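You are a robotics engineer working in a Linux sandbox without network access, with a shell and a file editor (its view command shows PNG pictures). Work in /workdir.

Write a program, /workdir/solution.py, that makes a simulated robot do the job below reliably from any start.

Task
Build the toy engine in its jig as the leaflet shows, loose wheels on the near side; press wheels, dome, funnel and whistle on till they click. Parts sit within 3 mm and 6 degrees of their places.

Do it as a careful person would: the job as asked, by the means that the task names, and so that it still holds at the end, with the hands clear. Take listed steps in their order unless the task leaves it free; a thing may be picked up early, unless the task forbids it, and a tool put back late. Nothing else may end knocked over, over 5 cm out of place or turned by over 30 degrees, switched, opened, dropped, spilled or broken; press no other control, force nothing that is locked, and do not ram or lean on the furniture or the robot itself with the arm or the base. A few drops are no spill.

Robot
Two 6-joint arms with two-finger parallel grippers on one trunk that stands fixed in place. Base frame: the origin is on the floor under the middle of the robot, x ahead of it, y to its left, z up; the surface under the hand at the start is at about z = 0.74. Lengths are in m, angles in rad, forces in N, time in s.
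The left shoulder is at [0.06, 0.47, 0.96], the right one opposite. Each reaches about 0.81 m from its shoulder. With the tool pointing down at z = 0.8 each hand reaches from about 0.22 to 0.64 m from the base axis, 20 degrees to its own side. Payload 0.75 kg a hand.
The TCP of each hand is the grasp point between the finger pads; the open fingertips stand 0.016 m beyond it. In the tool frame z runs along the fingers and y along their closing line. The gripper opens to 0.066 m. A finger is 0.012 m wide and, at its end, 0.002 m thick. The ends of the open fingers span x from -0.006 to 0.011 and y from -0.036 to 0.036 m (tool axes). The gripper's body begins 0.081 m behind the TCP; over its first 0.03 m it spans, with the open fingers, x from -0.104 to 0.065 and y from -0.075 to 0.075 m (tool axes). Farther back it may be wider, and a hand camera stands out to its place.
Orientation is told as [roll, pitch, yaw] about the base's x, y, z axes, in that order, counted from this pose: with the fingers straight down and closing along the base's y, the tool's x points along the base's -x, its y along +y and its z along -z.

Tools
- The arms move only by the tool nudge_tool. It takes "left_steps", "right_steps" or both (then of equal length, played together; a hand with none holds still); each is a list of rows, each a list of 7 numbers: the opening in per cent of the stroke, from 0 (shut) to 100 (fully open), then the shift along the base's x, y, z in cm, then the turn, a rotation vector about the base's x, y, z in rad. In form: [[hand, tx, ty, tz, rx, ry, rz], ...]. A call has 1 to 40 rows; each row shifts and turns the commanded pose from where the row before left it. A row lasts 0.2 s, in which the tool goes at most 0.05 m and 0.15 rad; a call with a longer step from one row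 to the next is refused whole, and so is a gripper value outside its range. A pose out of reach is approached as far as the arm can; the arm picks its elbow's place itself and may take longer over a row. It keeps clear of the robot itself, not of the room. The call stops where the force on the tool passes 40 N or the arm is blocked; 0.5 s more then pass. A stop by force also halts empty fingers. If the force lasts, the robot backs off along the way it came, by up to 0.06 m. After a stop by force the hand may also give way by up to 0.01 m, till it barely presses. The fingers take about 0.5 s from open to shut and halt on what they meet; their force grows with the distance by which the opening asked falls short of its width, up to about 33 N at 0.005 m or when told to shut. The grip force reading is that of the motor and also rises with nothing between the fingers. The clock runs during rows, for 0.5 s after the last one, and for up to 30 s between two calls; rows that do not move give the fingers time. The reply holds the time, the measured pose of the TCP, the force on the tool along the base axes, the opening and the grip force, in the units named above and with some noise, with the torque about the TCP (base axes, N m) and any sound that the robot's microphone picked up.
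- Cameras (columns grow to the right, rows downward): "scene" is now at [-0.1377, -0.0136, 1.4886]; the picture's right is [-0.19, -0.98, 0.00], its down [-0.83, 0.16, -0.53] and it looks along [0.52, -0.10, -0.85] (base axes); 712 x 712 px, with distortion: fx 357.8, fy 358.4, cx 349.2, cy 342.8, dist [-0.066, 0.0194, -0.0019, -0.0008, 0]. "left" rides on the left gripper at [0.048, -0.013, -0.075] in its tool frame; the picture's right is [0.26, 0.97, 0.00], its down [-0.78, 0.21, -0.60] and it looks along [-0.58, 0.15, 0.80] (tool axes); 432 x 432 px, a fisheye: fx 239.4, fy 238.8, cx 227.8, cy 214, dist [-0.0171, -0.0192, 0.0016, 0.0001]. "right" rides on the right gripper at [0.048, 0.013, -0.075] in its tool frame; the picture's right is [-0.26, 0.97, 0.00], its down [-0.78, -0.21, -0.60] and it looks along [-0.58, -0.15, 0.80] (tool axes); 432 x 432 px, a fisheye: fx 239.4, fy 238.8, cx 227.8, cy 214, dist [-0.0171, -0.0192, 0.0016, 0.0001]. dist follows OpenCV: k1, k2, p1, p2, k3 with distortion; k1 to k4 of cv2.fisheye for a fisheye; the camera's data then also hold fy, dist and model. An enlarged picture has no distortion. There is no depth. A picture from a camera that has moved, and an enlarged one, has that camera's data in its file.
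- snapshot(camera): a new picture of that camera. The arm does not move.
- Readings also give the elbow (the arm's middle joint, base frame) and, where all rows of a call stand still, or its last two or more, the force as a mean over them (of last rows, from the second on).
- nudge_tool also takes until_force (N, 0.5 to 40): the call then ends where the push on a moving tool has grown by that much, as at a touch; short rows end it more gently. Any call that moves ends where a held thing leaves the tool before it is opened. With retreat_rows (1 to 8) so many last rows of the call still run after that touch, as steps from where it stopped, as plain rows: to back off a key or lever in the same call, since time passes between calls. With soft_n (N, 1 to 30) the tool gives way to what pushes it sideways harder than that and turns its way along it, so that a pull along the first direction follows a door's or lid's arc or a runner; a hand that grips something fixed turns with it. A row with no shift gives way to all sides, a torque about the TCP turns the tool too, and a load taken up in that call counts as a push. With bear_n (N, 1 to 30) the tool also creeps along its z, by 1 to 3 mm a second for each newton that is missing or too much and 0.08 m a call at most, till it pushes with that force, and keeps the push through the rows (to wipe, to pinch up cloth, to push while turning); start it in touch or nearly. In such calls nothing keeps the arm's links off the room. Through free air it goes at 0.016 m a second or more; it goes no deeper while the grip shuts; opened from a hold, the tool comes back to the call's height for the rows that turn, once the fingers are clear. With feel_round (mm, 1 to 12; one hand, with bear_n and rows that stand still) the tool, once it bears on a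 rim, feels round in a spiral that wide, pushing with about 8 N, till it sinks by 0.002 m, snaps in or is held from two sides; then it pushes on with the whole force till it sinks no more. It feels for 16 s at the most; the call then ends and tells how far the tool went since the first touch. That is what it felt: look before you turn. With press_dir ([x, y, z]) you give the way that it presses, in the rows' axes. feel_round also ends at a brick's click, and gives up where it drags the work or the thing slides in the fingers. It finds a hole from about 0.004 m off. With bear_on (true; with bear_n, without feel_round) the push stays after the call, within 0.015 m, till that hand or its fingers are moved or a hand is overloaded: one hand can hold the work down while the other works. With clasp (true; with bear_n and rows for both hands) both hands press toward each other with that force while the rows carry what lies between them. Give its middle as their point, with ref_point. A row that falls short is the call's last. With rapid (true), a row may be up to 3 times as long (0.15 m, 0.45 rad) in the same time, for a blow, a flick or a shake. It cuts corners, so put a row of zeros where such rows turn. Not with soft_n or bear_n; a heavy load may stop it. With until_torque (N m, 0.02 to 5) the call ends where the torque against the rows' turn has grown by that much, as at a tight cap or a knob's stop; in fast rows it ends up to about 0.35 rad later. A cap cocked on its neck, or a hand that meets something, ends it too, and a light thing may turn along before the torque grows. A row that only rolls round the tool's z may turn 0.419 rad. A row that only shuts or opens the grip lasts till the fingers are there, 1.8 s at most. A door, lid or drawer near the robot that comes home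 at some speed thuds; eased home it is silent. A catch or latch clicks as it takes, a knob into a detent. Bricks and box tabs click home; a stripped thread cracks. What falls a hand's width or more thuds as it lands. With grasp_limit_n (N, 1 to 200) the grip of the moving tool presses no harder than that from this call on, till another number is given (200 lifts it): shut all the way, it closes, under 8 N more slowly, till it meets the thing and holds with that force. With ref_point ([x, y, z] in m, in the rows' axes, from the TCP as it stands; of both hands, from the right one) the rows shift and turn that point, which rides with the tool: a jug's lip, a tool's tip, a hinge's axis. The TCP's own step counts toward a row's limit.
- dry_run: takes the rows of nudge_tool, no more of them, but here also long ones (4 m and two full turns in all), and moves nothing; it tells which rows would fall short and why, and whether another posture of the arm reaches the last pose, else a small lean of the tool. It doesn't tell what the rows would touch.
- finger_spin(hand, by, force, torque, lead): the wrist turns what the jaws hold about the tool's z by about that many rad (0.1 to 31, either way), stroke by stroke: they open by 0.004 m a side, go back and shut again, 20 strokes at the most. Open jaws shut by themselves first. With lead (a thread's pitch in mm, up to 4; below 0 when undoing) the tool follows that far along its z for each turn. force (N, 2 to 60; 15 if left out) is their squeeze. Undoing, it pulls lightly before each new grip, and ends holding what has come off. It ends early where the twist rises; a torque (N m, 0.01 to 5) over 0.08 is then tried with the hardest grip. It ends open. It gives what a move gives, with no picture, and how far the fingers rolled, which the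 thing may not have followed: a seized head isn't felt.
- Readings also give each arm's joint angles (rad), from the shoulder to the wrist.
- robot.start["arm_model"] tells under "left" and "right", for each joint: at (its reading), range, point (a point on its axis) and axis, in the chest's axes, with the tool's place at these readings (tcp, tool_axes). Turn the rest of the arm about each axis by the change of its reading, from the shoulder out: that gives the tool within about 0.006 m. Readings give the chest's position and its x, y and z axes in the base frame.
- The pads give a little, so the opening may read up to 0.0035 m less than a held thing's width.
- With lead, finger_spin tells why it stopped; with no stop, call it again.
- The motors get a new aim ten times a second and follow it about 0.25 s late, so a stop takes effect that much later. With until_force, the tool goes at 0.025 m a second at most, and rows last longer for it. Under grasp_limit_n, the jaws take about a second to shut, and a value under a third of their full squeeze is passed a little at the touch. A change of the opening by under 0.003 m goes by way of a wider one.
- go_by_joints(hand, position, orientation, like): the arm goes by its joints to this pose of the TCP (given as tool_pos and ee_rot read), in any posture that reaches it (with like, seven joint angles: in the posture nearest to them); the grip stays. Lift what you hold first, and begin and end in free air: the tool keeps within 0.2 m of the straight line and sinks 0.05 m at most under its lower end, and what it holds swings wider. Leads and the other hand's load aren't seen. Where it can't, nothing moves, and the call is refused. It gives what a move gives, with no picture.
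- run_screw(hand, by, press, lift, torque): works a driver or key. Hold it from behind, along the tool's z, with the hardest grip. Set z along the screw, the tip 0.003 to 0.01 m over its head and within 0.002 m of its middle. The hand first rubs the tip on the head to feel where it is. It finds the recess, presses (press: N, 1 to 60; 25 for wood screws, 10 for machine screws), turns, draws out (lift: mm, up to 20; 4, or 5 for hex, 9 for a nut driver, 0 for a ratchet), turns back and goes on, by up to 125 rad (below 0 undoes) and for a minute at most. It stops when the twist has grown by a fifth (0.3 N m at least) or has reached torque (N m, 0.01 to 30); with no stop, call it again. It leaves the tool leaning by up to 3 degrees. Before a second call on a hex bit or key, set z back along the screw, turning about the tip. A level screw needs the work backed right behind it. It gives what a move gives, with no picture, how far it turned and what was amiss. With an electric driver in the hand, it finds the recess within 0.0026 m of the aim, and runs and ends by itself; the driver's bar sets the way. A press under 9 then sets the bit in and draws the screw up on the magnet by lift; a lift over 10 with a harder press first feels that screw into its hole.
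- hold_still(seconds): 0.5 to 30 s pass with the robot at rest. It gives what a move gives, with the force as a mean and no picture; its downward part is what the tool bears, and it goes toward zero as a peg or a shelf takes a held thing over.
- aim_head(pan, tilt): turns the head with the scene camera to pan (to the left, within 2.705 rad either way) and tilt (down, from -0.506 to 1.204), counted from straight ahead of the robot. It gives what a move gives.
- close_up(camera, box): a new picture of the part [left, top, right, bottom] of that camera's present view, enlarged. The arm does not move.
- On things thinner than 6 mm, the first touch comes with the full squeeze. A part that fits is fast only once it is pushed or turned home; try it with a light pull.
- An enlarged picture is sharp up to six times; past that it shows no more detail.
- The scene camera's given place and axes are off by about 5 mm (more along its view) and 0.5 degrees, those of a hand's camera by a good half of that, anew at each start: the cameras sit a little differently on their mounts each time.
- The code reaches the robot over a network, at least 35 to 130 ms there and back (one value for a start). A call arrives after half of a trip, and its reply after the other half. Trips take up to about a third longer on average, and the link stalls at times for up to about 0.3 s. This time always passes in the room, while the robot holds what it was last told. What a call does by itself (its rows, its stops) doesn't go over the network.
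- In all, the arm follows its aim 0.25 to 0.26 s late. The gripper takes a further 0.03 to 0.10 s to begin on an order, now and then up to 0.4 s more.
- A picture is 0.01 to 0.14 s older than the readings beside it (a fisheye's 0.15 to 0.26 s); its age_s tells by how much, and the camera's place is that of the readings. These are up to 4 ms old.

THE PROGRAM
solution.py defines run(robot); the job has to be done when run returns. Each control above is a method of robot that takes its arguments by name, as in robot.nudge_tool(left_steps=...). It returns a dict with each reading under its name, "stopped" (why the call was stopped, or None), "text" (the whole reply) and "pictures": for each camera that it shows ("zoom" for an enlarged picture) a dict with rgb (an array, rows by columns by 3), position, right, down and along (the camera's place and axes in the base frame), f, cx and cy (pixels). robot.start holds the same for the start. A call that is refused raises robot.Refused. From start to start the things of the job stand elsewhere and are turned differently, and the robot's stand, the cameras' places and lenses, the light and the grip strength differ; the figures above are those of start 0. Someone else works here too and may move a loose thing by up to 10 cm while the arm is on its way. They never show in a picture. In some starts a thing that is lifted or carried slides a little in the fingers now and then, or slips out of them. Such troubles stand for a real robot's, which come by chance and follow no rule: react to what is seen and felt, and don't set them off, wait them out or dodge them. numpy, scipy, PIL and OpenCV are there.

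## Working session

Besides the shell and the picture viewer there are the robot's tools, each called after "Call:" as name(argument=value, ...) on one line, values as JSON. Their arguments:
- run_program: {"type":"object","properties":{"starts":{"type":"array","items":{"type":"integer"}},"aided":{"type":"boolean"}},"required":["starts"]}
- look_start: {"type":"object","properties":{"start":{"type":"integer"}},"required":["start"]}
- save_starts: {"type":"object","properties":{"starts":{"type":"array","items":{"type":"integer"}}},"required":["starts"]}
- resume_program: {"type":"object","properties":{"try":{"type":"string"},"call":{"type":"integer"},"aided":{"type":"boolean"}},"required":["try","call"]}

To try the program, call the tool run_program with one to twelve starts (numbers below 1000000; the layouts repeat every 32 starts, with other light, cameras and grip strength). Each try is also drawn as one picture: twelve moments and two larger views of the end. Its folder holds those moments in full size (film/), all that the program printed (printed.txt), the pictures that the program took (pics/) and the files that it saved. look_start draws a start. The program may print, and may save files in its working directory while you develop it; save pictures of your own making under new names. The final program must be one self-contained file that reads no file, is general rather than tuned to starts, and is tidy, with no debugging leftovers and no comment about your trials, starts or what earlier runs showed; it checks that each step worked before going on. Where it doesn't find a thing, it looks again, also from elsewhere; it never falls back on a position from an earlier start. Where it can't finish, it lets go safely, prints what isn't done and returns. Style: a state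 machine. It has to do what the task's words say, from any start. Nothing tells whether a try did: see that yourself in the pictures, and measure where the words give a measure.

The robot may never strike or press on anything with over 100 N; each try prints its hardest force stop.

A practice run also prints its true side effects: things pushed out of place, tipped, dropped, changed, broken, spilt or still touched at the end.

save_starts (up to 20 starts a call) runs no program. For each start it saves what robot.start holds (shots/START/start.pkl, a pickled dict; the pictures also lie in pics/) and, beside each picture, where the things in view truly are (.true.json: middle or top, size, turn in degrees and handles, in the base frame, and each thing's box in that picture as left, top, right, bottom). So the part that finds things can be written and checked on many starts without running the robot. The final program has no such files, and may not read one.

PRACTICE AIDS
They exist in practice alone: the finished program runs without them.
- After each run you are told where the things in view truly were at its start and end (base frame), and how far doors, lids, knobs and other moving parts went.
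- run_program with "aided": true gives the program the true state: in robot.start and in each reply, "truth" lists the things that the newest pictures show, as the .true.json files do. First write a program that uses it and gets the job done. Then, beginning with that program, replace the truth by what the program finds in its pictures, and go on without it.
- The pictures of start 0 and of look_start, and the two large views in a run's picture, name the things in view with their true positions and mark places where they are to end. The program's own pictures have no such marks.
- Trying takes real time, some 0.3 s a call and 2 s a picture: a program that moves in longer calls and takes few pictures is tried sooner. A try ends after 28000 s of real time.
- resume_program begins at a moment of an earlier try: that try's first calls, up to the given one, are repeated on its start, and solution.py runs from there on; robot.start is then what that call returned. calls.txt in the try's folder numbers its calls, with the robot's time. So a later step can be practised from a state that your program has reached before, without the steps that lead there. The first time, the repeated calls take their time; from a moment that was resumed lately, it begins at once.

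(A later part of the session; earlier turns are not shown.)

```bash
cd /workdir; cat src/g_plan.py
```

```text
# ----------------------------------------------------------------------------- planning

PARKING = {hand: pose((0.25, side * 0.55, 1.12), DOWN) for hand, side in zip(HANDS, (1, -1))}
LEANS = (0, 12, 24, 30, 36, 45, 54, 63, 78, 90, 102, 117, 126, 135, 145, 160, 180)
BACK = pose(-Z * 0.03)
LIFT = 0.04
FOREARM_CLUSTER = Cluster([Body(Shape().box((-35, 35), (-35, 35), (-300, 0)), np.eye(4))])


def hand_bodies(tool, gap):
    return finger_bodies(tool, gap) + [Body(PALM, tool)]


@functools.cache
def hand_cluster(gap_in_mm):
    return Cluster(hand_bodies(np.eye(4), gap_in_mm * MM))


@functools.cache
def finger_cluster(side):
    return Cluster([Body(FINGERS[side], np.eye(4))])


@functools.cache
def part_cluster(kind):
    return Cluster(kind.bodies(np.eye(4)))


HAND_CORNERS = hand_cluster(50).corners[ConvexHull(hand_cluster(50).corners).vertices]


class Grasp:
    """Where the hand is in a part's frame, how wide it is on the part, and how wide on its way there."""

    def __init__(self, tool, width, opening, lean=0.0, cost=0.0):
        self.tool, self.width, self.opening, self.lean, self.cost = tool, width, opening, lean, cost

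    @property
    def release(self):
        """How wide the hand has to open to let go."""
        return min(self.opening, max(self.width + 4 * MM, self.opening - 7 * MM))

    def slid(self, tool):
        return Grasp(tool, self.width, self.opening, self.lean, self.cost)


class GripGrasp(Grasp):
    """A grip taken with the hand leaning about the closing line, and perhaps askew. It has no opening unless just the pads touch the part."""

    def __init__(self, kind, grip, lean, skew=0.0, roll=0.0):
        askew = about_z(skew) @ rot(np.cross(grip.closing, Z) * roll)
        closing, along = askew @ grip.closing, askew @ rot(grip.closing * lean) @ -Z
        turn = np.c_[np.cross(closing, along), closing, along]
        point = grip.point(lean) + Z * (len(grip.band) - 1) * grip.width / 2 * abs(np.tan(roll))
        self.tool = pose(point - turn @ (PAD_MIDDLE, 0, FINGERTIP - grip.depth), turn)
        self.kind, self.width, self.lean, self.askew = kind, grip.width, lean, np.hypot(skew * (not kind.round), roll)
        self.cost = grip.cost + 3 * self.askew

    def clear(self, gap, back):
        return part_cluster(self.kind).clearance(hand_cluster(round(gap / MM)), self.tool @ pose(-Z * back), 0.01) > 1.4 * MM

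    def touches(self, side):
        finger = shifted(self.tool, Z * 2 * MM) @ pose(Y * side * (self.width / 2 - 3 * MM))
        return part_cluster(self.kind).clearance(finger_cluster(side), finger, 0.01) < 0

    def opening(self):
        if not (all(map(self.touches, FINGERS)) if self.askew else self.clear(self.width + 4 * MM, 0)):
            return None
        return first(gap for gap in np.minimum(self.width + np.array([11, 18, 25]) * MM, FULL_GAP)
                     if all(self.clear(gap - 2 * MM, back) for back in (0, 0.008, 0.018, 0.03)))


@functools.cache
def grasps_of(kind):
    leans = {side * lean for lean in LEANS for side in (1, -1) if lean < (110 if kind.flips else 180)} | {0 if kind.flips else 180}
    rolls = (0, 18 * DEG, -18 * DEG) if kind in (BOILER, SMOKEBOX) else (0,)
    grasps = [GripGrasp(kind, grip, lean * DEG, 0, roll) for grip in kind.grips for lean in sorted(leans) for roll in rolls
              if not roll or grip.closing is Y]
    return [grasp for grasp in grasps if grasp.opening]


@functools.cache
def askew_grasps_of(kind):
    """More grasps, at any lean and not all square to the part's faces: good enough to fetch it from the edge of the reach."""
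    random, count = np.random.default_rng(0), 1500 if kind.round else 6000
    leans = random.choice((1, -1), count) * random.triangular(0, 40, 120, count)
    askew = random.uniform(-1, 1, (count, 2)) * ((9, 5.5) if kind is PLATE else (26, 24)) * (random.random((count, 2)) < 0.75)
    return [GripGrasp(kind, random.choice(kind.grips), *angles) for angles in np.radians(np.c_[leans, askew])]


def strain(q):
    """A cost for postures near the joints' limits or with a stretched elbow; infinite out of reach."""
    room = np.minimum(q - JOINT_RANGE[0], JOINT_RANGE[1] - q) - (0.12, 0.025, 0.2, 0.12, 0.07, 0.12)
    cost = (np.maximum(0, 1 - room / (0.3, 0.12, 0.57, 0.8, 0.38, 0.6)) ** 2) @ (1, 1, 5.2, 1, 1.8, 1)
    return np.where((room > 0).all(-1), cost + 0.05 * np.abs(q[..., 5]), np.inf)


def lean_costs(tools):
    """A cost for a leaning hand; infinite where it lies nearly flat or touches the table."""
    lean = np.arccos(np.clip(-tools[..., 2, 2], -1, 1))
    height = (tools[..., 2, :3] @ HAND_CORNERS.T).min(-1) + tools[..., 2, 3] - TABLE
    return np.where((lean < 72 * DEG) & (height > 1.1 * MM), (lean / 0.8) ** 2, np.inf)


def slant_costs(tools):
    """A cost for a camera that sees what the fingers hold from the side rather than from above."""
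    slant = np.arccos(-tools[..., 2, :3] @ unit(PADS - CAMERA_MOUNTS["left"][:3, 3] * (1, 0, 1)))
    return (np.maximum(0, slant - 40 * DEG) / (18 * DEG)) ** 2


def posture_costs(arm, tools, lift):
    """What poses of the hand cost on a bare table, if it also has to get to where the lift takes it."""
    costs = lean_costs(tools)
    possible = np.isfinite(costs)
    costs[possible] += np.maximum(strain(arm.reach(tools[possible])), 0.5 * strain(arm.reach(pose(lift) @ tools[possible])))
    return costs


class Choice:
    """A pose of a part at which an arm can hold it with a grasp."""

    def __init__(self, cost, arm, grasp, place):
        self.cost, self.arm, self.grasp, self.place = cost, arm, grasp, place
        self.tool = place @ grasp.tool


class Options:
    """The ways to hold a part at one of some poses, by pairs of an arm and a grasp.

    Each pair has a cheap lower bound on its cost; its clearance is only worked out when asked for."""

    def __init__(self, planner, pairs, places, lift, fitting):
        self.planner, self.pairs, self.places, self.lift, self.fitting = planner, pairs, places, lift, fitting
        self.costs = np.array([[grasp.cost / 2] * len(places) for _, grasp in pairs])
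        for arm in planner.arms:
            if own := [k for k, pair in enumerate(pairs) if pair[0] is arm]:
                self.costs[own] += posture_costs(arm, places @ np.array([[pairs[k][1].tool] for k in own]), lift)
        self.bounds, self.choices = self.costs.min(1), {}

    def charge(self, costs):
        self.costs += costs
        self.bounds = self.costs.min(1)

    def sweep(self, choice):
        """The hand's gap and its poses at the part, on its way back, and on its way in from the side."""
        tools = [choice.tool, choice.tool @ BACK] + ([] if self.lift[2] else [shifted(choice.tool, self.lift)])
        return choice.grasp.release if self.fitting else choice.grasp.opening, tools

    def best(self, k):
        if k not in self.choices:
            (arm, grasp), best = self.pairs[k], Choice(np.inf, *self.pairs[k], self.places[0])
            for i in np.argsort(self.costs[k]):
                if self.costs[k, i] >= best.cost or not grasp.opening:
                    break
                choice = Choice(self.costs[k, i], arm, grasp, self.places[i])
                choice.cost += self.planner.crowding(arm, *self.sweep(choice))
                best = min(best, choice, key=lambda option: option.cost)
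            self.choices[k] = best
        return self.choices[k]

    def ranked(self, count, extra=0.0):
        """The best few choices, each with its cost plus the extra one of its pair."""
        found, extra = [], np.broadcast_to(extra, self.bounds.shape)
        for k in np.argsort(self.bounds + extra):
            if self.bounds[k] + extra[k] >= (found[count - 1][0] if len(found) >= count else np.inf):
                break
            if np.isfinite(self.best(k).cost):
                found = sorted(found + [(self.best(k).cost + extra[k], k)])
        return [self.best(k) for _, k in found[:count]]

    def least(self):
        return min([choice.cost for choice in self.ranked(1)], default=np.inf)

    def takes(self, kind, rest):
        """The best few choices with which the part could be set down in a rest."""
        tools = pose(Z * TABLE) @ rest @ kind.symmetries @ np.array([[grasp.tool] for _, grasp in self.pairs])
        return self.ranked(10, lean_costs(tools).min(1))


class Plan:
    """A part is to be picked and then fitted for a step, or used to rake another one out by a stroke, or else set down."""

    def __init__(self, cost, thing, pick, put, step=None):
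        self.cost, self.thing, self.pick, self.put, self.step = cost, thing, pick, put, step
        self.raked, self.stroke = None, None


def cheapest(options):
    return min((option for option in options if option and np.isfinite(option.cost)), key=lambda option: option.cost, default=None)


class Planner:
    """Chooses grasps, places and ways among some bodies that stand on the table."""

    def __init__(self, world, arms, bodies):
        self.world, self.arms, self.obstacles = world, arms, Cluster(bodies)

    def clearance(self, arm, cluster, q, limit):
        """How far the hand and the forearm keep from things, and how high the hand's lowest point is."""
        tool = arm.calibration.tool(arm.hand, q)
        forearm = pose(tool[:3, 3] - tool[:3, 2] * HAND_LENGTH, about_z(q[0]) @ about_y(q[1] + q[2]))
        room = self.obstacles.clearance(cluster, tool, limit)
        if forearm[2, 3] < TABLE + 0.3:
            room = min(room, self.obstacles.clearance(FOREARM_CLUSTER, forearm, limit))
        return room, (cluster.corners @ tool[2, :3]).min() + tool[2, 3] - TABLE

    def crowding(self, arm, gap, tools):
        """What it costs that things come near the hand in these poses; infinite if they touch."""
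        room = 0.01
        for q in arm.reach(np.array(tools)):
            room = self.clearance(arm, hand_cluster(round(gap / MM)), q, room)[0] if np.isfinite(q).all() else 0
            if room < 0.8 * MM:
                return np.inf
        return 3 * (1 - room / 0.01) ** 3

    def picks(self, kind, place, pairs=None):
        return Options(self, pairs or list(itertools.product(self.arms, grasps_of(kind))), place @ kind.symmetries, Z * LIFT, False)

    def fetches(self, thing):
        """The picks for setting a part down elsewhere: square ones, and askew ones if those are hard."""
        picks = self.picks(thing.kind, thing.pose)
        if picks.least() <= 4.5:
            return picks
        askew = self.picks(thing.kind, thing.pose, list(itertools.product(self.arms, askew_grasps_of(thing.kind))))
        return self.picks(thing.kind, thing.pose, picks.pairs + [(choice.arm, choice.grasp) for choice in askew.ranked(8)])

    def fits(self, step, pairs=None):
        pairs = pairs or list(itertools.product(self.arms, grasps_of(step.kind)))
        places = pose(Z * step.short) @ self.world.jig @ step.place @ step.kind.symmetries
        options = Options(self, pairs, places, step.entry * (step.catches[0] + 0.012 - step.short), True)
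        if step.kind is WHEEL:
            options.charge([[0 if 20 * DEG < grasp.lean < 40 * DEG else np.inf] for _, grasp in pairs])
        elif step.kind is not AXLE:
            options.charge(slant_costs(places @ np.array([[grasp.tool] for _, grasp in pairs])))
        return options

    def spots(self, kind, rest):
        """Poses at which a part can be set down clear of everything else, and what their crowding costs."""
        grid = self.world.jig[:3, 3] + np.mgrid[-0.22:0.2:0.02, -0.45:0.46:0.025, 0:1].reshape(3, -1).T
        radius = np.linalg.norm(apply(rest, kind.corners)[:, :2], axis=1).max()
        room = np.min([self.obstacles.distances(grid + Z * height) for height in (0.004, 0.11)], axis=0) - radius
        turns = [pose(rotation=rot(Z * yaw)) @ rest for yaw in np.arange(12) * np.pi / 6]
        turns = turns[:1] if kind.round and abs(rest[2, 2]) > 0.99 else turns
        free = np.flatnonzero((room > (-0.07 if kind is PLATE else 0.018)) & (grid[:, 0] > 0.25))
        free = free[::len(free) * len(turns) // 2500 + 1]
        return (np.array([pose(grid[k]) @ turn for k in free for turn in turns]).reshape(-1, 4, 4),
                np.repeat(2 * (1 - room[free].clip(0, 0.07) / 0.07) ** 2, len(turns)))

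    def relay(self, thing, takes, onward, rest):
        """A plan that sets the part down in a rest with one of the takes, where one of the onward choices gets at it."""
        kind, legs = thing.kind, [takes] + ([onward] if onward else [])
        spots, crowding = self.spots(kind, rest)
        if not takes or not len(spots):
            return None
        places = spots[:, None] @ kind.symmetries
        bounds = [np.array([end.cost + posture_costs(end.arm, places @ end.grasp.tool, Z * LIFT).min(1) for end in leg]) for leg in legs]
        totals, best = crowding + sum(bound.min(0) for bound in bounds), None
        roomy = (k for k in np.argsort(totals) if np.isfinite(totals[k]) and self.room(kind, spots[k]) > 0.014)
        for k in itertools.islice(roomy, 50):
            if best and totals[k] > best.cost - 0.1:
                break
            ways = [cheapest(Plan(leg[i].cost + at.cost, thing, leg[i], at) for i in np.argsort(bound[:, k])[:2]
                             for at in self.picks(kind, spots[k], [(leg[i].arm, leg[i].grasp)]).ranked(1))
                    for leg, bound in zip(legs, bounds)]
            if all(ways):
                best = cheapest([best, Plan(crowding[k] + sum(way.cost for way in ways), thing, ways[0].pick, ways[0].put)])
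        return best

    def direct(self, thing, puts, step=None):
        """The best plan that puts the part in place with the grasp that picks it."""
        picks, best = self.picks(thing.kind, thing.pose, puts.pairs), None
        for k in np.argsort(picks.bounds + puts.bounds):
            if picks.bounds[k] + puts.bounds[k] >= (best.cost if best else np.inf):
                break
            if np.isfinite(picks.best(k).cost):
                best = cheapest([best, Plan(picks.best(k).cost + puts.best(k).cost, thing, picks.best(k), puts.best(k), step)])
        return best

    def room(self, kind, place):
        """How far a part at a pose keeps from things."""
        return self.obstacles.clearance(part_cluster(kind), place, 0.02)

    def strokes(self, thing):
        """Straight pushes that bring a part to where it can be picked, with their costs, the best first."""
        strokes, margin = [], min(4 * MM, self.room(thing.kind, thing.pose) - 0.5 * MM)
        for heading in np.arange(32) * np.pi / 16:
            way, shorter = self.world.jig[:3, :3] @ about_z(heading) @ X, np.inf
            for length in np.arange(0.03, 0.28, 0.025):
                moved = shifted(thing.pose, way * length)
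                if shorter < 1.5 or self.room(thing.kind, moved) < margin:
                    break
                fetch = self.picks(thing.kind, moved).least()
                strokes.append((0.7 * fetch + 0.3 * min(shorter, 8) + 10 * length, way * length))
                shorter = fetch
        return sorted((stroke for stroke in strokes if stroke[0] < 10), key=lambda stroke: stroke[0])

    def rakes(self, thing, stroke):
        """The ways to hold the footplate aslant, with its lower end just above the table, so that it can push a part along a stroke."""
        way, part, places, costs = unit(stroke), Cluster(thing.bodies), [], []
        line, bulk = pose(np.r_[thing.middle[:2], TABLE + 4 * MM], np.c_[way, np.cross(Z, way), Z]), ConvexHull(thing.kind.corners).volume
        for dip in np.radians((8, 25, 45, 70, 90, 110)):
            tilted = pose(rotation=about_y(dip))
            lowest = min(apply(tilted, PLATE.corners), key=lambda corner: corner[2])
            starts = (line @ shifted(tilted, (-lowest[0] - back, 0, -lowest[2])) for back in np.arange(0.012, 0.2, 0.003))
            start = next(start for start in starts if part.clearance(part_cluster(PLATE), start, 0.02) > 0.01)
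            for aside in sorted(np.arange(-36, 37, 6) * MM, key=abs):
                place = shifted(start, line[:3, 1] * aside)
                if (room := min(self.room(PLATE, shifted(place, stroke * share)) for share in (0, 0.33, 0.67, 1))) > 2.5 * MM:
                    places += list(place @ PLATE.symmetries)
                    costs += [(aside / 0.015) ** 2 + (np.sin(dip) * bulk / 8e-5) ** 2 + (4 * MM / room) ** 2] * len(PLATE.symmetries)
                    if room > 8 * MM:
                        break
        if not places:
            return None
        pairs = [(arm, grasp) for arm in self.arms for grasp in grasps_of(PLATE) if abs(grasp.lean) < 60 * DEG]
        options = Options(self, pairs, np.array(places), stroke, True)
        options.charge(costs)
        return options

    def detour(self, thing, puts):
        """The best plan that sets the part down on the way to its place, upright if one move can do that."""
        kind, picks, onward = thing.kind, self.fetches(thing), puts.ranked(6)
        rests = kind.rests[:1] + [rest for rest in kind.rests[1:] if not thing.upright and abs(rest[2, 2] - thing.pose[2, 2]) > 0.5]
        for targets, rest in itertools.product((onward, []), rests) if onward else ():
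            if relay := self.relay(thing, picks.takes(kind, rest), targets, rest):
                relay.cost += 2 + 3 * thing.relays + (0 if targets else 20)
                return relay
        return None

    def pinches(self, step):
        """The best way to pinch a wheelset: one fingertip on top of the far wheel, the other at the near hub."""
        choices = []
        for arm, lean, side in itertools.product(self.arms, np.arange(-35, 36, 5) * DEG, (1, -1)):
            turn = rot(X * lean) @ rot(-Y * 19.5 * DEG) @ rot(Z * side * np.pi / 2) @ DOWN
            tip = np.array([PAD_MIDDLE, np.sign(turn[0, 1]) * FULL_GAP / 2, FINGERTIP])
            tread = self.world.jig @ pose((0.025, step.y, AXLE_HEIGHT * MM), rot(X * lean)) @ pose(Z * 0.022)
            tool = pose(tread[:3, 3] - self.world.jig[:3, :3] @ turn @ tip, self.world.jig[:3, :3] @ turn)
            cost = posture_costs(arm, tool[None], tread[:3, 2] * 0.03)[0] + (lean / 0.6) ** 2
            if np.isfinite(cost):
                cost += self.crowding(arm, FULL_GAP, [tool, shifted(tool, tread[:3, 2] * 0.025)])
                choices.append(Choice(cost, arm, Grasp(inv(tread) @ tool, FULL_GAP, FULL_GAP), tread))
        return cheapest(choices)

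    def pokes(self, thing, hub, radius, stroke):
        """The best pose in which the shut fingers end a stroke against a part, with their tips at a radius above a hub."""
        part, options, best = Cluster(thing.bodies), [], None
        for arm, lean, tilt, quarter in itertools.product(self.arms, np.arange(-36, 37, 12) * DEG, np.arange(0, 37, 12) * DEG, range(4)):
            leaning = self.world.jig[:3, :3] @ rot(X * lean)
            turn = leaning @ rot(-Y * tilt) @ rot(Z * quarter * np.pi / 2) @ DOWN
            tool = pose(hub + leaning[:, 2] * radius - turn @ PADS, turn)
            options.append((posture_costs(arm, tool[None], Z * 0.03)[0], arm, tool))
        for cost, arm, tool in sorted(options, key=lambda option: option[0]):
            if cost >= (best.cost if best else np.inf):
                break
            backs = (back for back in np.arange(0, 0.012, 0.5 * MM)
                     if part.clearance(hand_cluster(0), shifted(tool, -unit(stroke) * back), 0.01) > 0)
            if (back := next(backs, None)) is not None:
                end = shifted(tool, -unit(stroke) * back)
                cost += (back / 0.005) ** 2 + self.crowding(arm, 0, [end, shifted(end, -stroke), shifted(end, Z * 0.03 - stroke)])
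                best = cheapest([best, Choice(cost, arm, Grasp(np.eye(4), 0, 0), end)])
        return best

    def raised(self, arm, cluster, q, level):
        """The posture in which the hand's lowest point is up at a level, drawn in as far as the reach needs."""
        tool = arm.calibration.tool(arm.hand, q)
        lift = Z * max(0, level - self.clearance(arm, cluster, q, 0)[1])
        inward = unit((SHOULDERS[arm.hand] - tool[:3, 3] + tool[:3, 2] * HAND_LENGTH) * (1, 1, 0))
        options = arm.reach(np.array([shifted(tool, lift + inward * pull) for pull in np.arange(0, 0.25, 0.01)]))
        return next((option for option in options if option[2] > min(q[2], 0.55)), q + (0, -2 * lift[2], 0, 0, 0, 0))

    def route(self, arm, cluster, goal, margin):
        """Postures that lead the hand up, over everything in between, and down to the goal."""
        def shortfall(start, end, least):
            count = int(norm((end - start) * (5, 5, 4, 2, 2, 1)) / 0.12) + 2
            rooms = [self.clearance(arm, cluster, q, least) for q in np.linspace(start, end, count)]
            return least - min(min(room, height + 0.01) for room, height in rooms) - 2 * MM

        routes, narrow = [], [self.clearance(arm, cluster, q, margin)[0] for q in (arm.q, goal)]
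        for level in (0.085, 0.13, 0.18, 0.23, 0.29):
            knots = [arm.q] + [self.raised(arm, cluster, q, level) for q in (arm.q, goal)] + [goal]
            routes.append((sum(max(0, shortfall(*leg)) for leg in zip(knots, knots[1:], (narrow[0], margin, narrow[1]))), knots[1:]))
            if routes[-1][0] == 0:
                break
        return min(routes, key=lambda route: route[0])[1]


def plan_step(world, arms, step):
    """The next thing to do for a step: fit a part, bring one into reach, or clear away what is in the way."""
    room = [body for back in (0, 0.02) for body in step.kind.bodies(world.jig @ shifted(step.place, step.entry * back))]
    blockers = in_the_way(world, [], room)
    if any(thing.kind is not step.kind for thing in blockers) or len(blockers) > 1:
        return plan_clearing(world, arms, [], room) or first(plan_raking(world, arms, thing) for thing in blockers)
    planners = {thing: Planner(world, arms, world.bodies(thing)) for thing in blockers or world.loose_things() if thing.kind is step.kind}
    best = cheapest(planner.direct(thing, planner.fits(step), step) for thing, planner in planners.items())
    for thing, planner in planners.items():
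        if not best or best.cost > planner.picks(thing.kind, thing.pose).least() + planner.fits(step).least() + 3:
            best = cheapest([best, planner.detour(thing, planner.fits(step))])
    bare = Planner(world, arms, world.fixtures() + world.engine())
    for thing, planner in planners.items():
        for options in (lambda among: among.fits(step), lambda among: among.fetches(thing))[:1 if best else 2]:
            free = options(bare)
            if options(planner).least() > free.least() + 2.5:
                gap, tools = free.sweep(free.ranked(1)[0])
                if plan := plan_clearing(world, arms, [thing], [body for tool in tools for body in hand_bodies(tool, gap)]):
                    return plan
    return best or first(plan_raking(world, arms, thing) for thing in planners if bare.fetches(thing).least() > 8)


def in_the_way(world, spared, sweep):
    """The loose parts that some bodies would touch."""
    cluster = Cluster(sweep)
    return [thing for thing in world.loose_things() if thing not in spared
            and cluster.clearance(part_cluster(thing.kind), thing.pose, 0.01) < 4 * MM]


def plan_clearing(world, arms, spared, sweep):
    """A plan that takes a loose part out of the way of some bodies."""
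    shadow = [Body(body.shape, shifted(body.pose, -Z * drop)) for body in sweep for drop in (0, 0.04)]
    return first(plan_removal(world, arms, thing, shadow) for thing in in_the_way(world, spared, sweep) if thing.relays < 3)


def plan_removal(world, arms, thing, shunned=()):
    """A plan that sets a part down where it is in nobody's way and can be picked when its turn comes."""
    picks, step = Planner(world, arms, world.bodies(thing)).fetches(thing), last_step(thing.kind)
    onward = Planner(world, arms, world.fixtures() + world.engine_before(step)).fits(step).ranked(6)
    apron = [Body(APRON, world.jig)] if any(map(world.lacks, STEPS[:6])) else []
    later = Planner(world, arms, world.bodies(thing) + world.engine_before(step) + apron + list(shunned))
    return first(later.relay(thing, picks.takes(thing.kind, rest), targets, rest) for rest in thing.kind.rests for targets in (onward, []))


def plan_unloading(world, arms, thing, take):
    """A plan that sets down a held part: so that it stands if that can be done, or else just as it hangs."""
    planner, hanging = Planner(world, arms, world.bodies(thing)), thing.kind.resting(thing.pose)
    rests = thing.kind.rests + [shifted(hanging, Z * height) for height in (0, 0.008, 0.02)]
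    return first(planner.relay(thing, [take], [], rest) for rest in rests)


def plan_raking(world, arms, thing):
    """The next thing to do so that the footplate pushes a part out of where no hand gets at it."""
    plate = first(other for other in world.loose_things() if other.kind is PLATE and other is not thing)
    if not plate or thing.relays > 3:
        return None
    bare, planner = Planner(world, arms, world.fixtures() + world.engine()), Planner(world, arms, world.bodies(plate))
    among, plans = Planner(world, arms, [body for body in world.bodies(thing) if body.shape not in PLATE.pieces[0]]), []
    for cost, stroke in bare.strokes(thing)[:30]:
        if plans and cost > min(plan.cost for plan in plans) - 1:
            break
        shares = np.linspace(0, 1, 6)
        path = [body for share in shares for body in thing.kind.bodies(shifted(thing.pose, stroke * share))]
        blockers = in_the_way(world, [thing], path)
        rakes = (bare if blockers else among).rakes(thing, stroke) or bare.rakes(thing, stroke)
        if rakes and np.isfinite(rakes.least()):
            put = rakes.ranked(1)[0]
            path += [body for share in shares for body in hand_bodies(shifted(put.tool, stroke * share), FULL_GAP)
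                     + PLATE.bodies(shifted(put.place, stroke * share))]
            blockers = set(blockers + in_the_way(world, [thing, plate], path))
            plan = plan_clearing(world, arms, [thing], path) if blockers else planner.direct(plate, rakes)
            if plan and not blockers:
                plan.raked, plan.stroke = thing, stroke
            if plan := plan or not blockers and planner.detour(plate, rakes):
                plan.cost += cost + (0 if plan.raked else put.cost + 2 * len(blockers))
                plans.append(plan)
    return cheapest(plans)


def plan_ahead(world, arms):
    """A plan that fetches a part from where the growing engine would shut it in, while the footplate is still at hand."""
    now = Planner(world, arms, world.fixtures() + world.engine())
    for thing in world.loose_things():
        if thing.relays < 4:
            later = Planner(world, arms, world.fixtures() + world.engine_before(last_step(thing.kind))).picks(thing.kind, thing.pose).least()
            if later > 2 and later > min(now.picks(thing.kind, thing.pose).least() + 2, 8):
                plan = plan_removal(world, arms, thing) if later > 8 or not thing.relays else None
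                if plan := plan or later > 8 and plan_raking(world, arms, thing):
                    return plan
    return None
```

```bash
cd /workdir; cat dev/log.sh; cat dev/dbg.py; cat tmp/pt_a.txt tmp/pt_b.txt | cut -c1-200 | tail -40
```

```text
#!/bin/bash
# log.sh run [from-pattern] : compact log
grep -v '^      f' /workdir/runs/$1/o.txt | awk -v pat="${2:-PLAN}" '$0~pat{p=1} p' | sed 's/  */ /g; s/\[ /[/g' | cut -c1-${3:-170}

import pickle,time,sys,traceback,os,io
from PIL import Image
np.set_printoptions(precision=2,suppress=True,linewidth=200)
_out=open('o.txt','w'); _n=[0]; _J=[None]; _calls=[0]; _t0=time.time()
def P(*a): print('%4.0f'%(_J[0].link.readings.get('clock',0) if _J[0] else 0),*a,file=_out,flush=True)
def mm(v): return np.round(np.asarray(v)*1e3,1)
_vi=View.__init__
def _view(self,p): _vi(self,p); self.rgb=np.asarray(p['rgb']); self.picture=p; _n[0]+=1; self.number=_n[0]
View.__init__=_view
_mi=Match.__init__; _last=[None]; _all=[]
def _match(self,views,bodies,hiders,pivot,spread,plain=False):
    _mi(self,views,bodies,hiders,pivot,spread,plain); v=views[0]; _last[0]=self; _all.append(self.score)
    if v.fingers or bodies[0].colour!='white' and len(views)==1 and spread.shape[1] in (3,5) and abs(spread[2]).max()>0:
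        o=Outline(v,bodies,hiders,self.motion); v.drawn=getattr(v,'drawn',[])+[(v.project(apply(self.motion,o.points)),o.rim,self.score)]
        s=648/v.rgb.shape[1]; im=cv2.resize(v.rgb,None,fx=s,fy=s,interpolation=cv2.INTER_CUBIC)
        for k,(uv,rim,sc) in enumerate(v.drawn[-4:]):
            col=[(0,255,0),(255,0,255),(0,255,255),(255,255,0)][k%4]
            for u,w in uv: cv2.circle(im,(int(((u+.5)*s-.5)*16),int(((w+.5)*s-.5)*16)),11,col,-1,cv2.LINE_AA,4)
            cv2.putText(im,'%.2f'%sc,(5,60+20*k),0,.6,col,2)
        Image.fromarray(im).save('v%03d.jpg'%v.number,quality=85)
Match.__init__=_match
def wrapm(cls,name,after):
    f=getattr(cls,name)
    def g(self,*a,**k):
        pre=after.__defaults__[0](self,*a,**k) if after.__defaults__ else None
        r=f(self,*a,**k); after(self,r,a,k,*([pre] if after.__defaults__ else [])); return r
    setattr(cls,name,g)
def sc(): m=_last[0]; return 'v%d %.2f/%d'%(m.views[0].number,m.score,m.count)
wrapm(Eyes,'sight_engine',lambda s,r,a,k: P('  engine',sc(),'none' if r is None else mm(apply(r,s.world.jig[:3,3]+Z*.07)-s.world.jig[:3,3]-Z*.07)))
wrapm(Eyes,'locate',lambda s,r,a,k,pre=lambda s,v,t,*a,**k:t.pose: P('  locate',a[1].kind.name,sc(),bool(r),mm(difference(a[1].pose,pre))))
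wrapm(Eyes,'sight_held',lambda s,r,a,k,pre=lambda s,v,l:(l.taken,len(_all)): P('  held v%d'%a[0].number,' '.join('%.2f'%m for m in _all[pre[1]:]),'n',_last[0].count,r,'SLID' if a[1].taken is not pre[0] else '',mm(difference(inv(a[1].hold),inv(pre[0]))),'gap',mm(a[1].arm.gap)))
wrapm(Eyes,'sight_axle',lambda s,r,a,k: P('  axle',sc(),bool(r),'tip',mm(apply(inv(s.world.jig)@a[1].pose,Z*.066)),'tilt %.1f'%np.degrees(np.arcsin(a[1].pose[2,2]))))
wrapm(Eyes,'sight_through_wheel',lambda s,r,a,k: P('  bore',sc(),r,'tip in wheel',mm(apply(inv(a[0].place)@a[1].pose,Z*.066)),'in jig',mm(apply(inv(s.world.jig)@a[1].pose,Z*.066))))
wrapm(Eyes,'search',lambda s,r,a,k: P('  search v%d'%a[0].number,[(t.kind.name,mm(t.middle).round()) for t in r]))
wrapm(Eyes,'survey',lambda s,r,a,k: (P('  survey missing',[x.name for x in s.world.missing()],'fallen',[(t.kind.name,mm(t.middle).round()) for t in s.world.loose_things() if not t.upright]),
   os.path.exists('world.pkl') or pickle.dump((s.world.jig,s.world.leaflet,[(t.kind.name,t.pose) for t in s.world.things]),open('world.pkl','wb'))))
wrapm(Arm,'advance',lambda s,r,a,k,pre=lambda *a,**k:_calls[0]: _calls[0]>pre and P('  adv',r,'n',_calls[0]-pre,'end',mm(a[3]),'miss',mm(s.miss(a[0],a[1])),'lag',mm(s.tool[:3,3]-s.calibration.tool(s.hand,s.goal)[:3,3])))
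wrapm(Arm,'settle',lambda s,r,a,k,pre=lambda *a,**k:_calls[0]: P('  settle n',_calls[0]-pre,mm(s.miss(a[0],a[2]))))
wrapm(Arm,'bear',lambda s,r,a,k,pre=lambda s,f,p:apply(s.tool,p): norm(a[0])>0 and P('  bear',a[0],'moved',mm(apply(s.tool,a[1])-pre),'F',s.link.readings[s.hand+'_force']))
wrapm(Arm,'set_gap',lambda s,r,a,k: P('  gap',mm(a[0]),'->',mm(s.gap)))
_lc=Link.call
def _call(self,control,**a):
    try: r=_lc(self,control,**a)
    finally: _calls[0]+=1
    if KEEP:
        rec=dict(r,pictures={c:dict(p,rgb=cv2.imencode('.png',np.asarray(p['rgb']))[1]) for c,p in (r.get('pictures') or {}).items()}); rec.pop('arm_model',0)
        with open('replies.pkl','ab') as f: pickle.dump((_calls[0],control,rec),f)
    extra=[l for l in r['text'].splitlines() if not l.startswith(('clock','left_','right_','chest','head','left joints allow','right joints allow'))]
    if control not in ('snapshot','close_up') and extra: P('  #%d'%_calls[0],control,' | '.join(extra)[:260])
    return r
Link.call=_call
_shared={}
def _refs():
    d={('kind',k.name):k for k in {s.kind for s in STEPS}}; d.update({('step',i):s for i,s in enumerate(STEPS)}); return d
class _Pk(pickle.Pickler):
    def persistent_id(s,o):
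        if o is s.robot: return 'robot'
        if isinstance(o,Kind): return ('kind',o.name)
        if isinstance(o,Step): return ('step',STEPS.index(o))
        if isinstance(o,type) and globals().get(o.__name__) is o and o.__module__==Job.__module__: return ('class',o.__name__)
def save(job,state):
    keep={k:job.link.readings.pop(k) for k in ('pictures','truth','arm_model') if k in job.link.readings}
    with open('s%04d.pkl'%_calls[0],'wb') as f: p=_Pk(f); p.robot=job.link.robot; p.dump((job,state,_calls[0],_n[0]))
    job.link.readings.update(keep)
def restore(robot,path):
    u=type('U',(pickle.Unpickler,),dict(persistent_load=lambda s,k: robot if k=='robot' else globals()[k[1]] if k[0]=='class' else _refs()[tuple(k)]))(open(path,'rb'))
    job,state,_calls[0],_n[0]=u.load(); job.link.readings.update(robot.start); _J[0]=job; return job,state
def lean(c): return round(np.degrees(np.arccos(-c.tool[2,2])))
def true(job,name='',near=None):
    t=job.link.readings.get('truth',[]); t=t.get('things',[]) if isinstance(t,dict) else t
    return [(x['name'][-8:],x['centre'],x.get('tilt'),x.get('yaw')) for x in t if name in x['name'] and (near is None or norm(np.array(x['centre'])-near)<.05)]
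_base=[0]; STOP=[lambda job,name:False]; HALT=[False]
class Halt(Exception): pass
def _state(name):
    f=getattr(Job,name)
    def g(self):
        _J[0]=self
        if name in ('choose','fit','press','recover','pick'): save(self,name)
        if STOP[0](self,name) or HALT[0] and name=='recover' and sum(self.setbacks.values())>=_base[0]+HALT[0]: raise Halt()
        P(name.upper(),'call',_calls[0],'real %.0f'%(time.time()-_t0)) if name!='choose' else 0
        t=time.time()
        try: r=f(self)
        except Trouble as e: P('TROUBLE',e); raise
        if name=='choose' and r==self.pick:
            p=self.plan; P(f'PLAN s{_calls[0]} [{self.world.next_step}] {p.thing.kind.name} at {mm(p.thing.middle[:2]).round()} {p.pick.arm.hand} lean {lean(p.pick)}>{lean(p.put)} w {mm(p.pick.grasp.width)} cost {p.pick.cost:.1f}+{p.put.cost:.1f}','FIT' if p.step else 'RAKE' if p.raked else f'to {mm(p.put.place[:2,3]).round()}','%.0fs'%(time.time()-t))
        return r
    setattr(Job,name,g)
for _s in [k for k,v in vars(Job).items() if callable(v) and v.__code__.co_argcount==1 and k not in('unpressed','unfinished')]: _state(_s)
RESUME=[None]
def run(robot):
    try:
        if RESUME[0]: job,state=restore(robot,RESUME[0]); state=getattr(job,state); _base[0]=sum(job.setbacks.values())
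        else: job=Job(robot); state=job.start
        job.run(state)
    except Halt: P('HALT')
    except Exception: P(traceback.format_exc()); print('CRASH')
    P('END calls',_calls[0],'views',_n[0],'real %.0f'%(time.time()-_t0),'cpu %.0f'%time.process_time())
TRACE=[False]
def _tr(s,r,a,k):
    if TRACE[0] and k:
        J=inv(_J[0].world.jig); t=s.tool; g=s.calibration.tool(s.hand,s.goal); am=s.calibration.tool(s.hand,s.aim+sag_and_friction(s.hand,s.goal)[0])
        print('      f%d'%_calls[0],'pads',mm(apply(J@t,PADS)),'lag',mm(apply(t,PADS)-apply(g,PADS)),'dq',mm(s.q-s.goal).round(),'sides',s.sides.astype(int),'F',s.link.readings[s.hand+'_force'],'gap',mm(s.gap),file=_out,flush=True)
wrapm(Arm,'follow',_tr)
wrapm(Hands,'poke',lambda s,r,a,k: P('  poke',a[0].step,s.out.hand,round(np.degrees(np.arccos(-s.out.tool[2,2]))),None if r is None else mm(r)))
wrapm(Eyes,'review',lambda s,r,a,k: P('  review: unsecured',[str(t.step) for t in s.world.unsecured()]))
{'axle': 48, 'wheel': 32, 'keeper': 126, 'buffer beam': 84, 'footplate': 131, 'boiler': 283, 'smokebox': 84, 'cab': 64, 'roof': 32, 'dome': 32, 'funnel': 54, 'whistle': 32} 1.8s
0 [ 0.48 -0.2 ] 20s rel 3 ahead 1 clear 0 foo r34>34 1.4+0.8 AHEAD; whe r36>65 3.4+4.2
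1 [ 0.53 -0.  ] 39s rel 5 ahead 1 clear 0 whe l43>43 2.9+1.1 AHEAD; foo r45>65 1.5+4.4 RAKE buffer beam [16. 78.] dip 70 17s
2 [0.43 0.05] 120s rel 2 ahead 0 clear 1 foo r12>12 1.6+0.7 CLEAR 8s
3 [ 0.54 -0.04] 47s rel 4 ahead 0 clear 0 foo r45>65 1.2+4.9 RAKE buffer beam [  -0. -130.] dip 70 28s; cab r63>63 2.5+4.2
4 [ 0.44 -0.15] 39s rel 3 ahead 0 clear 0 whe r36>54 0.8+4.3
5 [0.42 0.06] 29s rel 1 ahead 0 clear 1 foo l12>12 1.2+0.6 CLEAR
6 [ 0.48 -0.  ] 70s rel 1 ahead 2 clear 0 boi r46>46 3.6+2.1 AHEAD 9s; buf r40>40 4.9+1.6 AHEAD 7s; whe l36>54 0.7+4.1; kee l45>45 1.3+4.1 5s
7 [0.47 0.1 ] 66s rel 2 ahead 0 clear 1 whe l36>54 0.6+3.7; dom l12>12 0.1+0.1 CLEAR 4s
{'axle': 48, 'wheel': 32, 'keeper': 126, 'buffer beam': 84, 'footplate': 131, 'boiler': 283, 'smokebox': 84, 'cab': 64, 'roof': 32, 'dome': 32, 'funnel': 54, 'whistle': 32} 2.0s
8 [ 0.43 -0.05] 11s rel 1 ahead 0 clear 0 buffer beam none
9 [ 0.43 -0.11] 20s rel 5 ahead 0 clear 1 fun r0>0 0.0+0.0 CLEAR; whe r36>54 0.7+3.8
10 [ 0.48 -0.09] 75s rel 3 ahead 2 clear 0 smo r0>0 0.2+0.0 AHEAD 8s; foo r30>60 0.4+7.7 RAKE boiler [-54. -11.] dip 90 19s; buf l47>47 4.1+3.3 AHEAD; whe r36>54 0.7+3.6
11 [0.43 0.05] 101s rel 1 ahead 0 clear 0 
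12 [ 0.49 -0.01] 89s rel 3 ahead 1 clear 0 foo r45>45 1.2+2.1 RAKE dome [46. 30.] dip 90 68s; dom l36>36 1.9+0.8 AHEAD; whe l36>54 0.6+4.7
13 [ 0.43 -0.05] 54s rel 3 ahead 0 clear 0 
14 [ 0.49 -0.11] 82s rel 3 ahead 0 clear 0 whe l24>67 0.3+4.4; whe r36>54 0.7+3.7
15 [ 0.48 -0.  ] 27s rel 2 ahead 1 clear 0 cab r23>23 1.1+0.8 AHEAD 9s; whe l36>54 0.6+3.9
```

```bash
cd /workdir; for s in 1 8; do echo == $s; grep -E 'PLAN|TROUBLE|RAKE|survey' runs/053_start$s/o.txt | cut -c1-190; done
```

```text
== 1
   8   survey missing [] fallen []
 182 PLAN s79 [the axle at +52 mm] wheel at [651.  75.] left lean 43>43 w 44.0 cost 2.6+1.1 to [312. 149.] 9s
 238 PLAN s108 [the axle at +52 mm] footplate at [422. -48.] right lean 45>65 w 58.0 cost 1.6+4.0 RAKE 49s
 282 RAKE call 122 real 344
 335   survey missing [] fallen []
 335 PLAN s157 [the axle at +52 mm] axle at [449. 504.] left lean 45>45 w 8.0 cost 1.0+1.2 FIT 3s
 399 PLAN s208 [the axle at +0 mm] axle at [422. 120.] left lean 45>45 w 8.0 cost 1.0+1.2 FIT 0s
 465 PLAN s265 [the axle at -52 mm] axle at [619. -67.] right lean 54>36 w 8.0 cost 1.5+0.9 FIT 1s
 532 PLAN s317 [the wheel at +0 mm] wheel at [312. 149.] left lean 36>54 w 44.0 cost 0.6+2.0 FIT 1s
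 605 TROUBLE the wheel at +0 mm does not show in its place
 615   survey missing ['wheel'] fallen []
 678 PLAN s424 [the axle at -52 mm] axle at [599.  -1.] left lean 36>55 w 8.0 cost 4.6+2.0 FIT 1s
 758 TROUBLE the axle is not in the fingers as it was
 774 TROUBLE nudge_tool was refused: row 1 steps farther than a row can; nothing moved
 802   survey missing ['wheel'] fallen []
 864 PLAN s556 [the axle at +52 mm] wheel at [504. -19.] right lean 30>30 w 44.0 cost 2.5+0.4 to [ 312. -326.] 2s
 886 PLAN s563 [the axle at +52 mm] wheel at [502.  -6.] right lean 31>27 w 44.0 cost 0.8+0.5 to [ 552. -445.] 2s
 933 PLAN s593 [the axle at +52 mm] axle at [588.  50.] left lean 63>27 w 8.0 cost 3.0+0.5 FIT 3s
1032 PLAN s678 [the axle at +0 mm] axle at [705. 455.] left lean 44>45 w 8.0 cost 1.0+1.2 FIT 1s
1095 PLAN s728 [the axle at -52 mm] axle at [587. -52.] right lean 45>45 w 8.0 cost 2.6+1.2 FIT 1s
1165 PLAN s781 [the wheel at +0 mm] wheel at [522. 301.] left lean 36>54 w 44.0 cost 0.7+2.0 FIT 1s
1228 TROUBLE the wheel at +0 mm does not show in its place
1238   survey missing [] fallen [('wheel', array([ 556., -452.,  761.]))]
1238 PLAN s846 [the axle at -52 mm] axle at [596.  -1.] left lean 36>55 w 8.0 cost 5.4+2.0 FIT 1s
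1316 TROUBLE the axle is not in the fingers as it was
1333 TROUBLE nudge_tool was refused: row 1 steps farther than a row can; nothing moved
== 8
   8   survey missing ['buffer beam'] fallen []
 207 PLAN s97 [the axle at +52 mm] footplate at [316. -93.] right lean 24>46 w 58.0 cost 0.4+9.6 RAKE 102s
 262 RAKE call 111 real 363
 309   survey missing ['buffer beam'] fallen []
 364 TROUBLE there is no way to fit the axle at +52 mm
 402   survey missing ['axle', 'axle', 'axle'] fallen []
 524 TROUBLE there is no way to fit the axle at +52 mm
 524   survey missing ['axle', 'axle', 'axle'] fallen []
 675 TROUBLE there is no way to fit the axle at +52 mm
 675   survey missing ['axle', 'axle', 'axle'] fallen []
 824 TROUBLE there is no way to fit the axle at +52 mm
 824   survey missing ['axle', 'axle', 'axle'] fallen []
 974 TROUBLE there is no way to fit the axle at +52 mm
 974   survey missing ['axle', 'axle', 'axle'] fallen []
1124 TROUBLE there is no way to fit the axle at +52 mm
```

```bash
cd /workdir; for s in 9 10; do echo == $s; dev/log.sh 053_start$s 'PLAN.*keeper at -52' 150 | head -75; done
```

```text
== 9
1451 PLAN s1058 [the keeper at -52 mm] keeper at [494. 225.] left lean 0>0 w 39.6 cost 0.0+0.0 to [269. 66.] 1s
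1451 PICK call 1058 real 1219
1471 locate keeper v193 0.95/45 True [-0. 3.5 1.1 0. 0. 9.4]
1473 locate keeper v194 0.98/58 True [0.3 -0.1 -1. -0. 0. -5.7]
1476 settle n 1 [-0.2 -0.4 0.3 5. 1.8 -1.4]
1477 settle n 2 [0.4 0.4 0.5 7. 9.2 1. ]
1479 gap 0.0 -> 38.7
1480 SET_DOWN call 1074 real 1234
1488 held v195 1.00 n 50 True [1.1 -0.1 1. 1.4 9.3 -2.6] gap 38.7
1492 adv False n 4 end -1.5 miss [0. 0.6 -0.7 4.6 3.9 2.8] lag [-0.3 -0.7 3.6]
1495 gap 59.0 -> 58.8
1498 locate keeper v196 0.95/55 True [-0.6 0.7 1.2 -0. -0. 6.9]
1498 PLAN s1089 [the keeper at -52 mm] keeper at [268. 67.] right lean 12>12 w 39.6 cost 0.1+1.0 FIT 1s
1498 PICK call 1089 real 1247
1517 locate keeper v197 1.00/47 True [0.1 0.1 -0. -0. -0. -5.6]
1520 locate keeper v198 1.00/59 True [0.2 0.3 -0.4 0. -0. -0.2]
1521 settle n 0 [-0.2 0.9 0.5 2.6 1.3 0.5]
1522 settle n 1 [-0.1 -0.3 -0.2 0.7 2.3 -0.9]
1523 gap 0.0 -> 39.0
1525 FIT call 1103 real 1262
1533 engine v199 0.90/305 [0.2 -0.2 0.3]
1533 held v199 0.66 0.76 0.63 n 49 True [0. 0. 0. 0. 0. 0.] gap 39.0
1536 engine v200 0.91/290 [-0.1 0.1 0.1]
1536 held v200 0.76 0.59 0.64 n 39 True [0. 0. 0. 0. 0. 0.] gap 39.0
1537 adv True n 1 end 21.5 miss [0.9 0.7 -20.8 1.5 -0.2 2.3] lag [-1.3 -1.2 -0.7]
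1540 settle n 3 [-0.2 0.1 0.2 -0.1 -0.9 -0.5]
1543 adv False n 4 end 14.0 miss [-0.8 -0.6 -18.2 -8.4 3.5 -1.2] lag [0.6 0.4 4.7]
1544 bear [-0. -0. -3.5] moved [0.2 0.2 0.1] F [3.1, 2.9, -2.1]
1560 adv True n 2 end 0.0 miss [1.2 0.6 0.2 2.6 -5.4 0.6] lag [-0.8 -0.3 -1.1]
1562 engine v201 0.91/290 [0.5 0.1 -0. ]
1562 held v201 0.79 0.59 0.62 n 40 True [0. 0. 0. 0. 0. 0.] gap 39.0
1565 adv True n 2 end 21.5 miss [-0. 0. -20.9 -6.8 12.4 0.2] lag [0.1 -0.7 0.4]
1566 settle n 2 [-0. -0.4 0. -3.2 6. 5.5]
1570 adv False n 4 end 14.0 miss [-1.2 -1.1 -18.4 -7.6 4.5 1.3] lag [1. 0.9 6.2]
1571 bear [-0. -0. -3.5] moved [-0.1 0. 0. ] F [4.5, 3.9, -1.6]
1587 adv True n 2 end 0.0 miss [0.3 1.6 -0. 5.2 -0.6 -2.4] lag [-0.1 -1.5 -0.8]
1589 engine v202 0.91/296 [0.4 0.3 0.2]
1589 held v202 0.54 0.50 0.57 n 41 False [0. 0. 0. 0. 0. 0.] gap 39.0
1589 TROUBLE the keeper is not in the fingers as it was
1589 RECOVER call 1173 real 1323
1599 held v203 1.00 n 55 True [-2.2 -0.1 1.1 -5.8 -1.7 4.8] gap 39.0
1604 adv True n 4 end -1.5 miss [0.2 -0. 1.6 0.7 1.4 -4.7] lag [-0.9 -0.1 -1.3]
1608 gap 61.6 -> 61.7
1610 locate keeper v204 0.99/55 True [-2.5 -1.8 -0.9 0. 0. 5.9]
1610 SURVEY call 1189 real 1338
1617 review: unsecured []
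1617 survey missing [] fallen []
1617 PLAN s1199 [the keeper at -52 mm] keeper at [566. -210.] right lean 12>12 w 39.6 cost 0.1+1.0 FIT 0s
1617 PICK call 1199 real 1352
1629 locate keeper v213 1.00/47 True [0.2 0. 0.3 -0. -0. -3.7]
1632 locate keeper v214 1.00/58 True [-0.1 0.3 -0.5 0. 0. 2.3]
1633 settle n 0 [-0.3 1.4 -0.5 4.3 -2.1 4.6]
1634 settle n 1 [-0.3 -0.4 0.3 6.2 3.4 -7.5]
1636 gap 0.0 -> 39.1
1637 FIT call 1211 real 1363
1646 engine v215 0.90/294 [0.3 0. -0.1]
1646 held v215 0.52 0.56 0.64 n 36 False [0. 0. 0. 0. 0. 0.] gap 39.1
1646 TROUBLE the keeper is not in the fingers as it was
1646 HALT
1646 END calls 1216 views 215 real 1370 cpu 103
== 10
1244 PLAN s1001 [the keeper at -52 mm] keeper at [521. 300.] left lean 0>0 w 39.6 cost 0.0+0.0 to [301. 7.] 2s
1244 PICK call 1001 real 1080
1260 locate keeper v151 0.99/46 True [-1.6 -0.6 1.3 0. -0. -6. ]
1263 locate keeper v152 0.99/61 True [0.4 0.2 -0.6 0. 0. 0.2]
1264 settle n 0 [1.1 0.2 -0.5 3.9 6.1 7.9]
1269 settle n 6 [0.4 -1.3 0.9 -5.3 -2.9 0.5]
1271 gap 0.0 -> 38.9
1272 SET_DOWN call 1020 real 1097
1281 held v153 1.00 n 54 True [-1.7 -0.1 0.7 1.6 0.4 -3. ] gap 38.9
1285 adv False n 3 end -1.5 miss [-0.1 1.1 -1.8 5.4 2.1 12.7] lag [-0.8 -1. 2.2]
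1287 gap 61.6 -> 62.0
1290 locate keeper v154 0.99/58 True [-0.5 -0.9 1.9 -0. -0. -6. ]
1290 PLAN s1034 [the keeper at -52 mm] keeper at [301. 6.] right lean 12>12 w 39.6 cost 0.1+1.0 FIT 1s
1290 PICK call 1034 real 1111
1309 locate keeper v155 1.00/49 True [0.1 -0.7 -0.2 0. 0. -13.9]
1311 locate keeper v156 1.00/61 True [-0.2 0. -0.7 -0. 0. -0.8]
1312 settle n 0 [1.3 1.3 0.7 3.1 0.4 5.8]
1313 settle n 1 [0.2 -0.4 -0.1 -0.8 2. -2.6]
1315 gap 0.0 -> 39.0
1316 FIT call 1048 real 1131
1324 engine v157 0.84/293 [0.2 -0. 0.8]
1324 held v157 0.53 0.56 0.55 n 42 False [0. 0. 0. 0. 0. 0.] gap 39.0
1324 TROUBLE the keeper is not in the fingers as it was
1324 RECOVER call 1053 real 1138
1336 held v158 1.00 n 59 True [-1.6 0.2 0.9 -6. -6. 9.4] gap 39.0
1341 adv True n 5 end -1.5 miss [0.1 0.4 1.8 3.1 2.3 -3.8] lag [-0.2 -0.8 -0.8]
1344 gap 61.6 -> 61.6
1346 locate keeper v159 1.00/59 True [-1. 0.1 -1.3 0. 0. 4.7]
1346 SURVEY call 1069 real 1158
1353 review: unsecured []
1353 survey missing [] fallen []
1353 PLAN s1079 [the keeper at -52 mm] keeper at [660. -493.] right lean 12>12 w 39.6 cost 0.1+1.0 FIT 0s
1353 PICK call 1079 real 1175
1364 locate keeper v168 1.00/50 True [0.1 -0. -0. -0. 0. 4.4]
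1367 locate keeper v169 0.98/63 True [0. -0.1 -0.2 0. 0. 0. ]
1368 settle n 0 [1. -0.1 0.3 -0.6 -2.7 -2.3]
1369 settle n 1 [0.5 0.6 0.1 -0.2 -3. -3.1]
1371 gap 0.0 -> 38.9
1372 FIT call 1091 real 1186
1383 engine v170 0.86/299 [-0.1 -0.1 0.4]
1383 held v170 0.52 0.59 0.57 n 40 False [0. 0. 0. 0. 0. 0.] gap 38.9
1383 TROUBLE the keeper is not in the fingers as it was
1383 RECOVER call 1096 real 1195
1394 held v171 1.00 n 58 True [-1.1 0.1 1.5 -1. -7.4 6.1] gap 38.9
1398 adv True n 4 end -1.5 miss [0.7 0.2 2.5 -0.6 3.1 1.6] lag [-0.7 -0.4 -1. ]
1401 gap 61.6 -> 61.8
1403 locate keeper v172 1.00/58 True [-1.5 0. -1.7 0. 0. 0. ]
1403 SURVEY call 1111 real 1210
1410 review: unsecured []
1410 survey missing [] fallen []
1410 PLAN s1121 [the keeper at -52 mm] keeper at [660. -493.] right lean 12>12 w 39.6 cost 0.1+1.0 FIT 0s
1410 PICK call 1121 real 1225
1421 locate keeper v181 1.00/51 True [0.1 0.2 -0.4 0. 0. -5.9]
1424 locate keeper v182 0.98/63 True [-0.1 -0.2 0.3 -0. -0. 7.1]
1426 settle n 2 [-0.1 1.1 1. 3.7 -2.1 -4.7]
1428 settle n 2 [-0.2 -0.3 -0. -2.2 1.5 3.4]
1430 gap 0.0 -> 39.1
1431 FIT call 1136 real 1236
1441 engine v183 0.85/291 [-0. -0.4 0.2]
1441 held v183 0.50 0.56 0.43 n 30 False [0. 0. 0. 0. 0. 0.] gap 39.1
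1441 TROUBLE the keeper is not in the fingers as it was
1441 RECOVER call 1141 real 1244
1453 held v184 1.00 n 57 True [-0.5 -0. 1.5 -4.1 0.4 4. ] gap 39.1
1457 adv True n 4 end -1.5 miss [2. -0.4 3.2 -0.4 -6.5 -0.8] lag [-1.6 0.1 -0.9]
1460 gap 61.6 -> 61.8
1463 locate keeper v185 0.99/54 True [-2.5 0.6 -1.6 -0. 0. -1.1]
1463 SURVEY call 1156 real 1258
1469 review: unsecured []
1469 survey missing [] fallen []
1469 PLAN s1166 [the keeper at -52 mm] keeper at [659. -493.] right lean 12>12 w 39.6 cost 0.1+1.0 FIT 0s
1469 PICK call 1166 real 1272
1480 locate keeper v194 1.00/48 True [0.3 0.4 -0.1 -0. -0. 2.8]
1483 locate keeper v195 0.99/62 True [-0.1 -0.4 0.3 0. 0. 4.1]
1484 settle n 0 [1.2 0.3 0.5 -2.6 -7.5 0. ]
1485 settle n 1 [-0.3 0.8 -0.3 -1.8 1.9 0.5]
```

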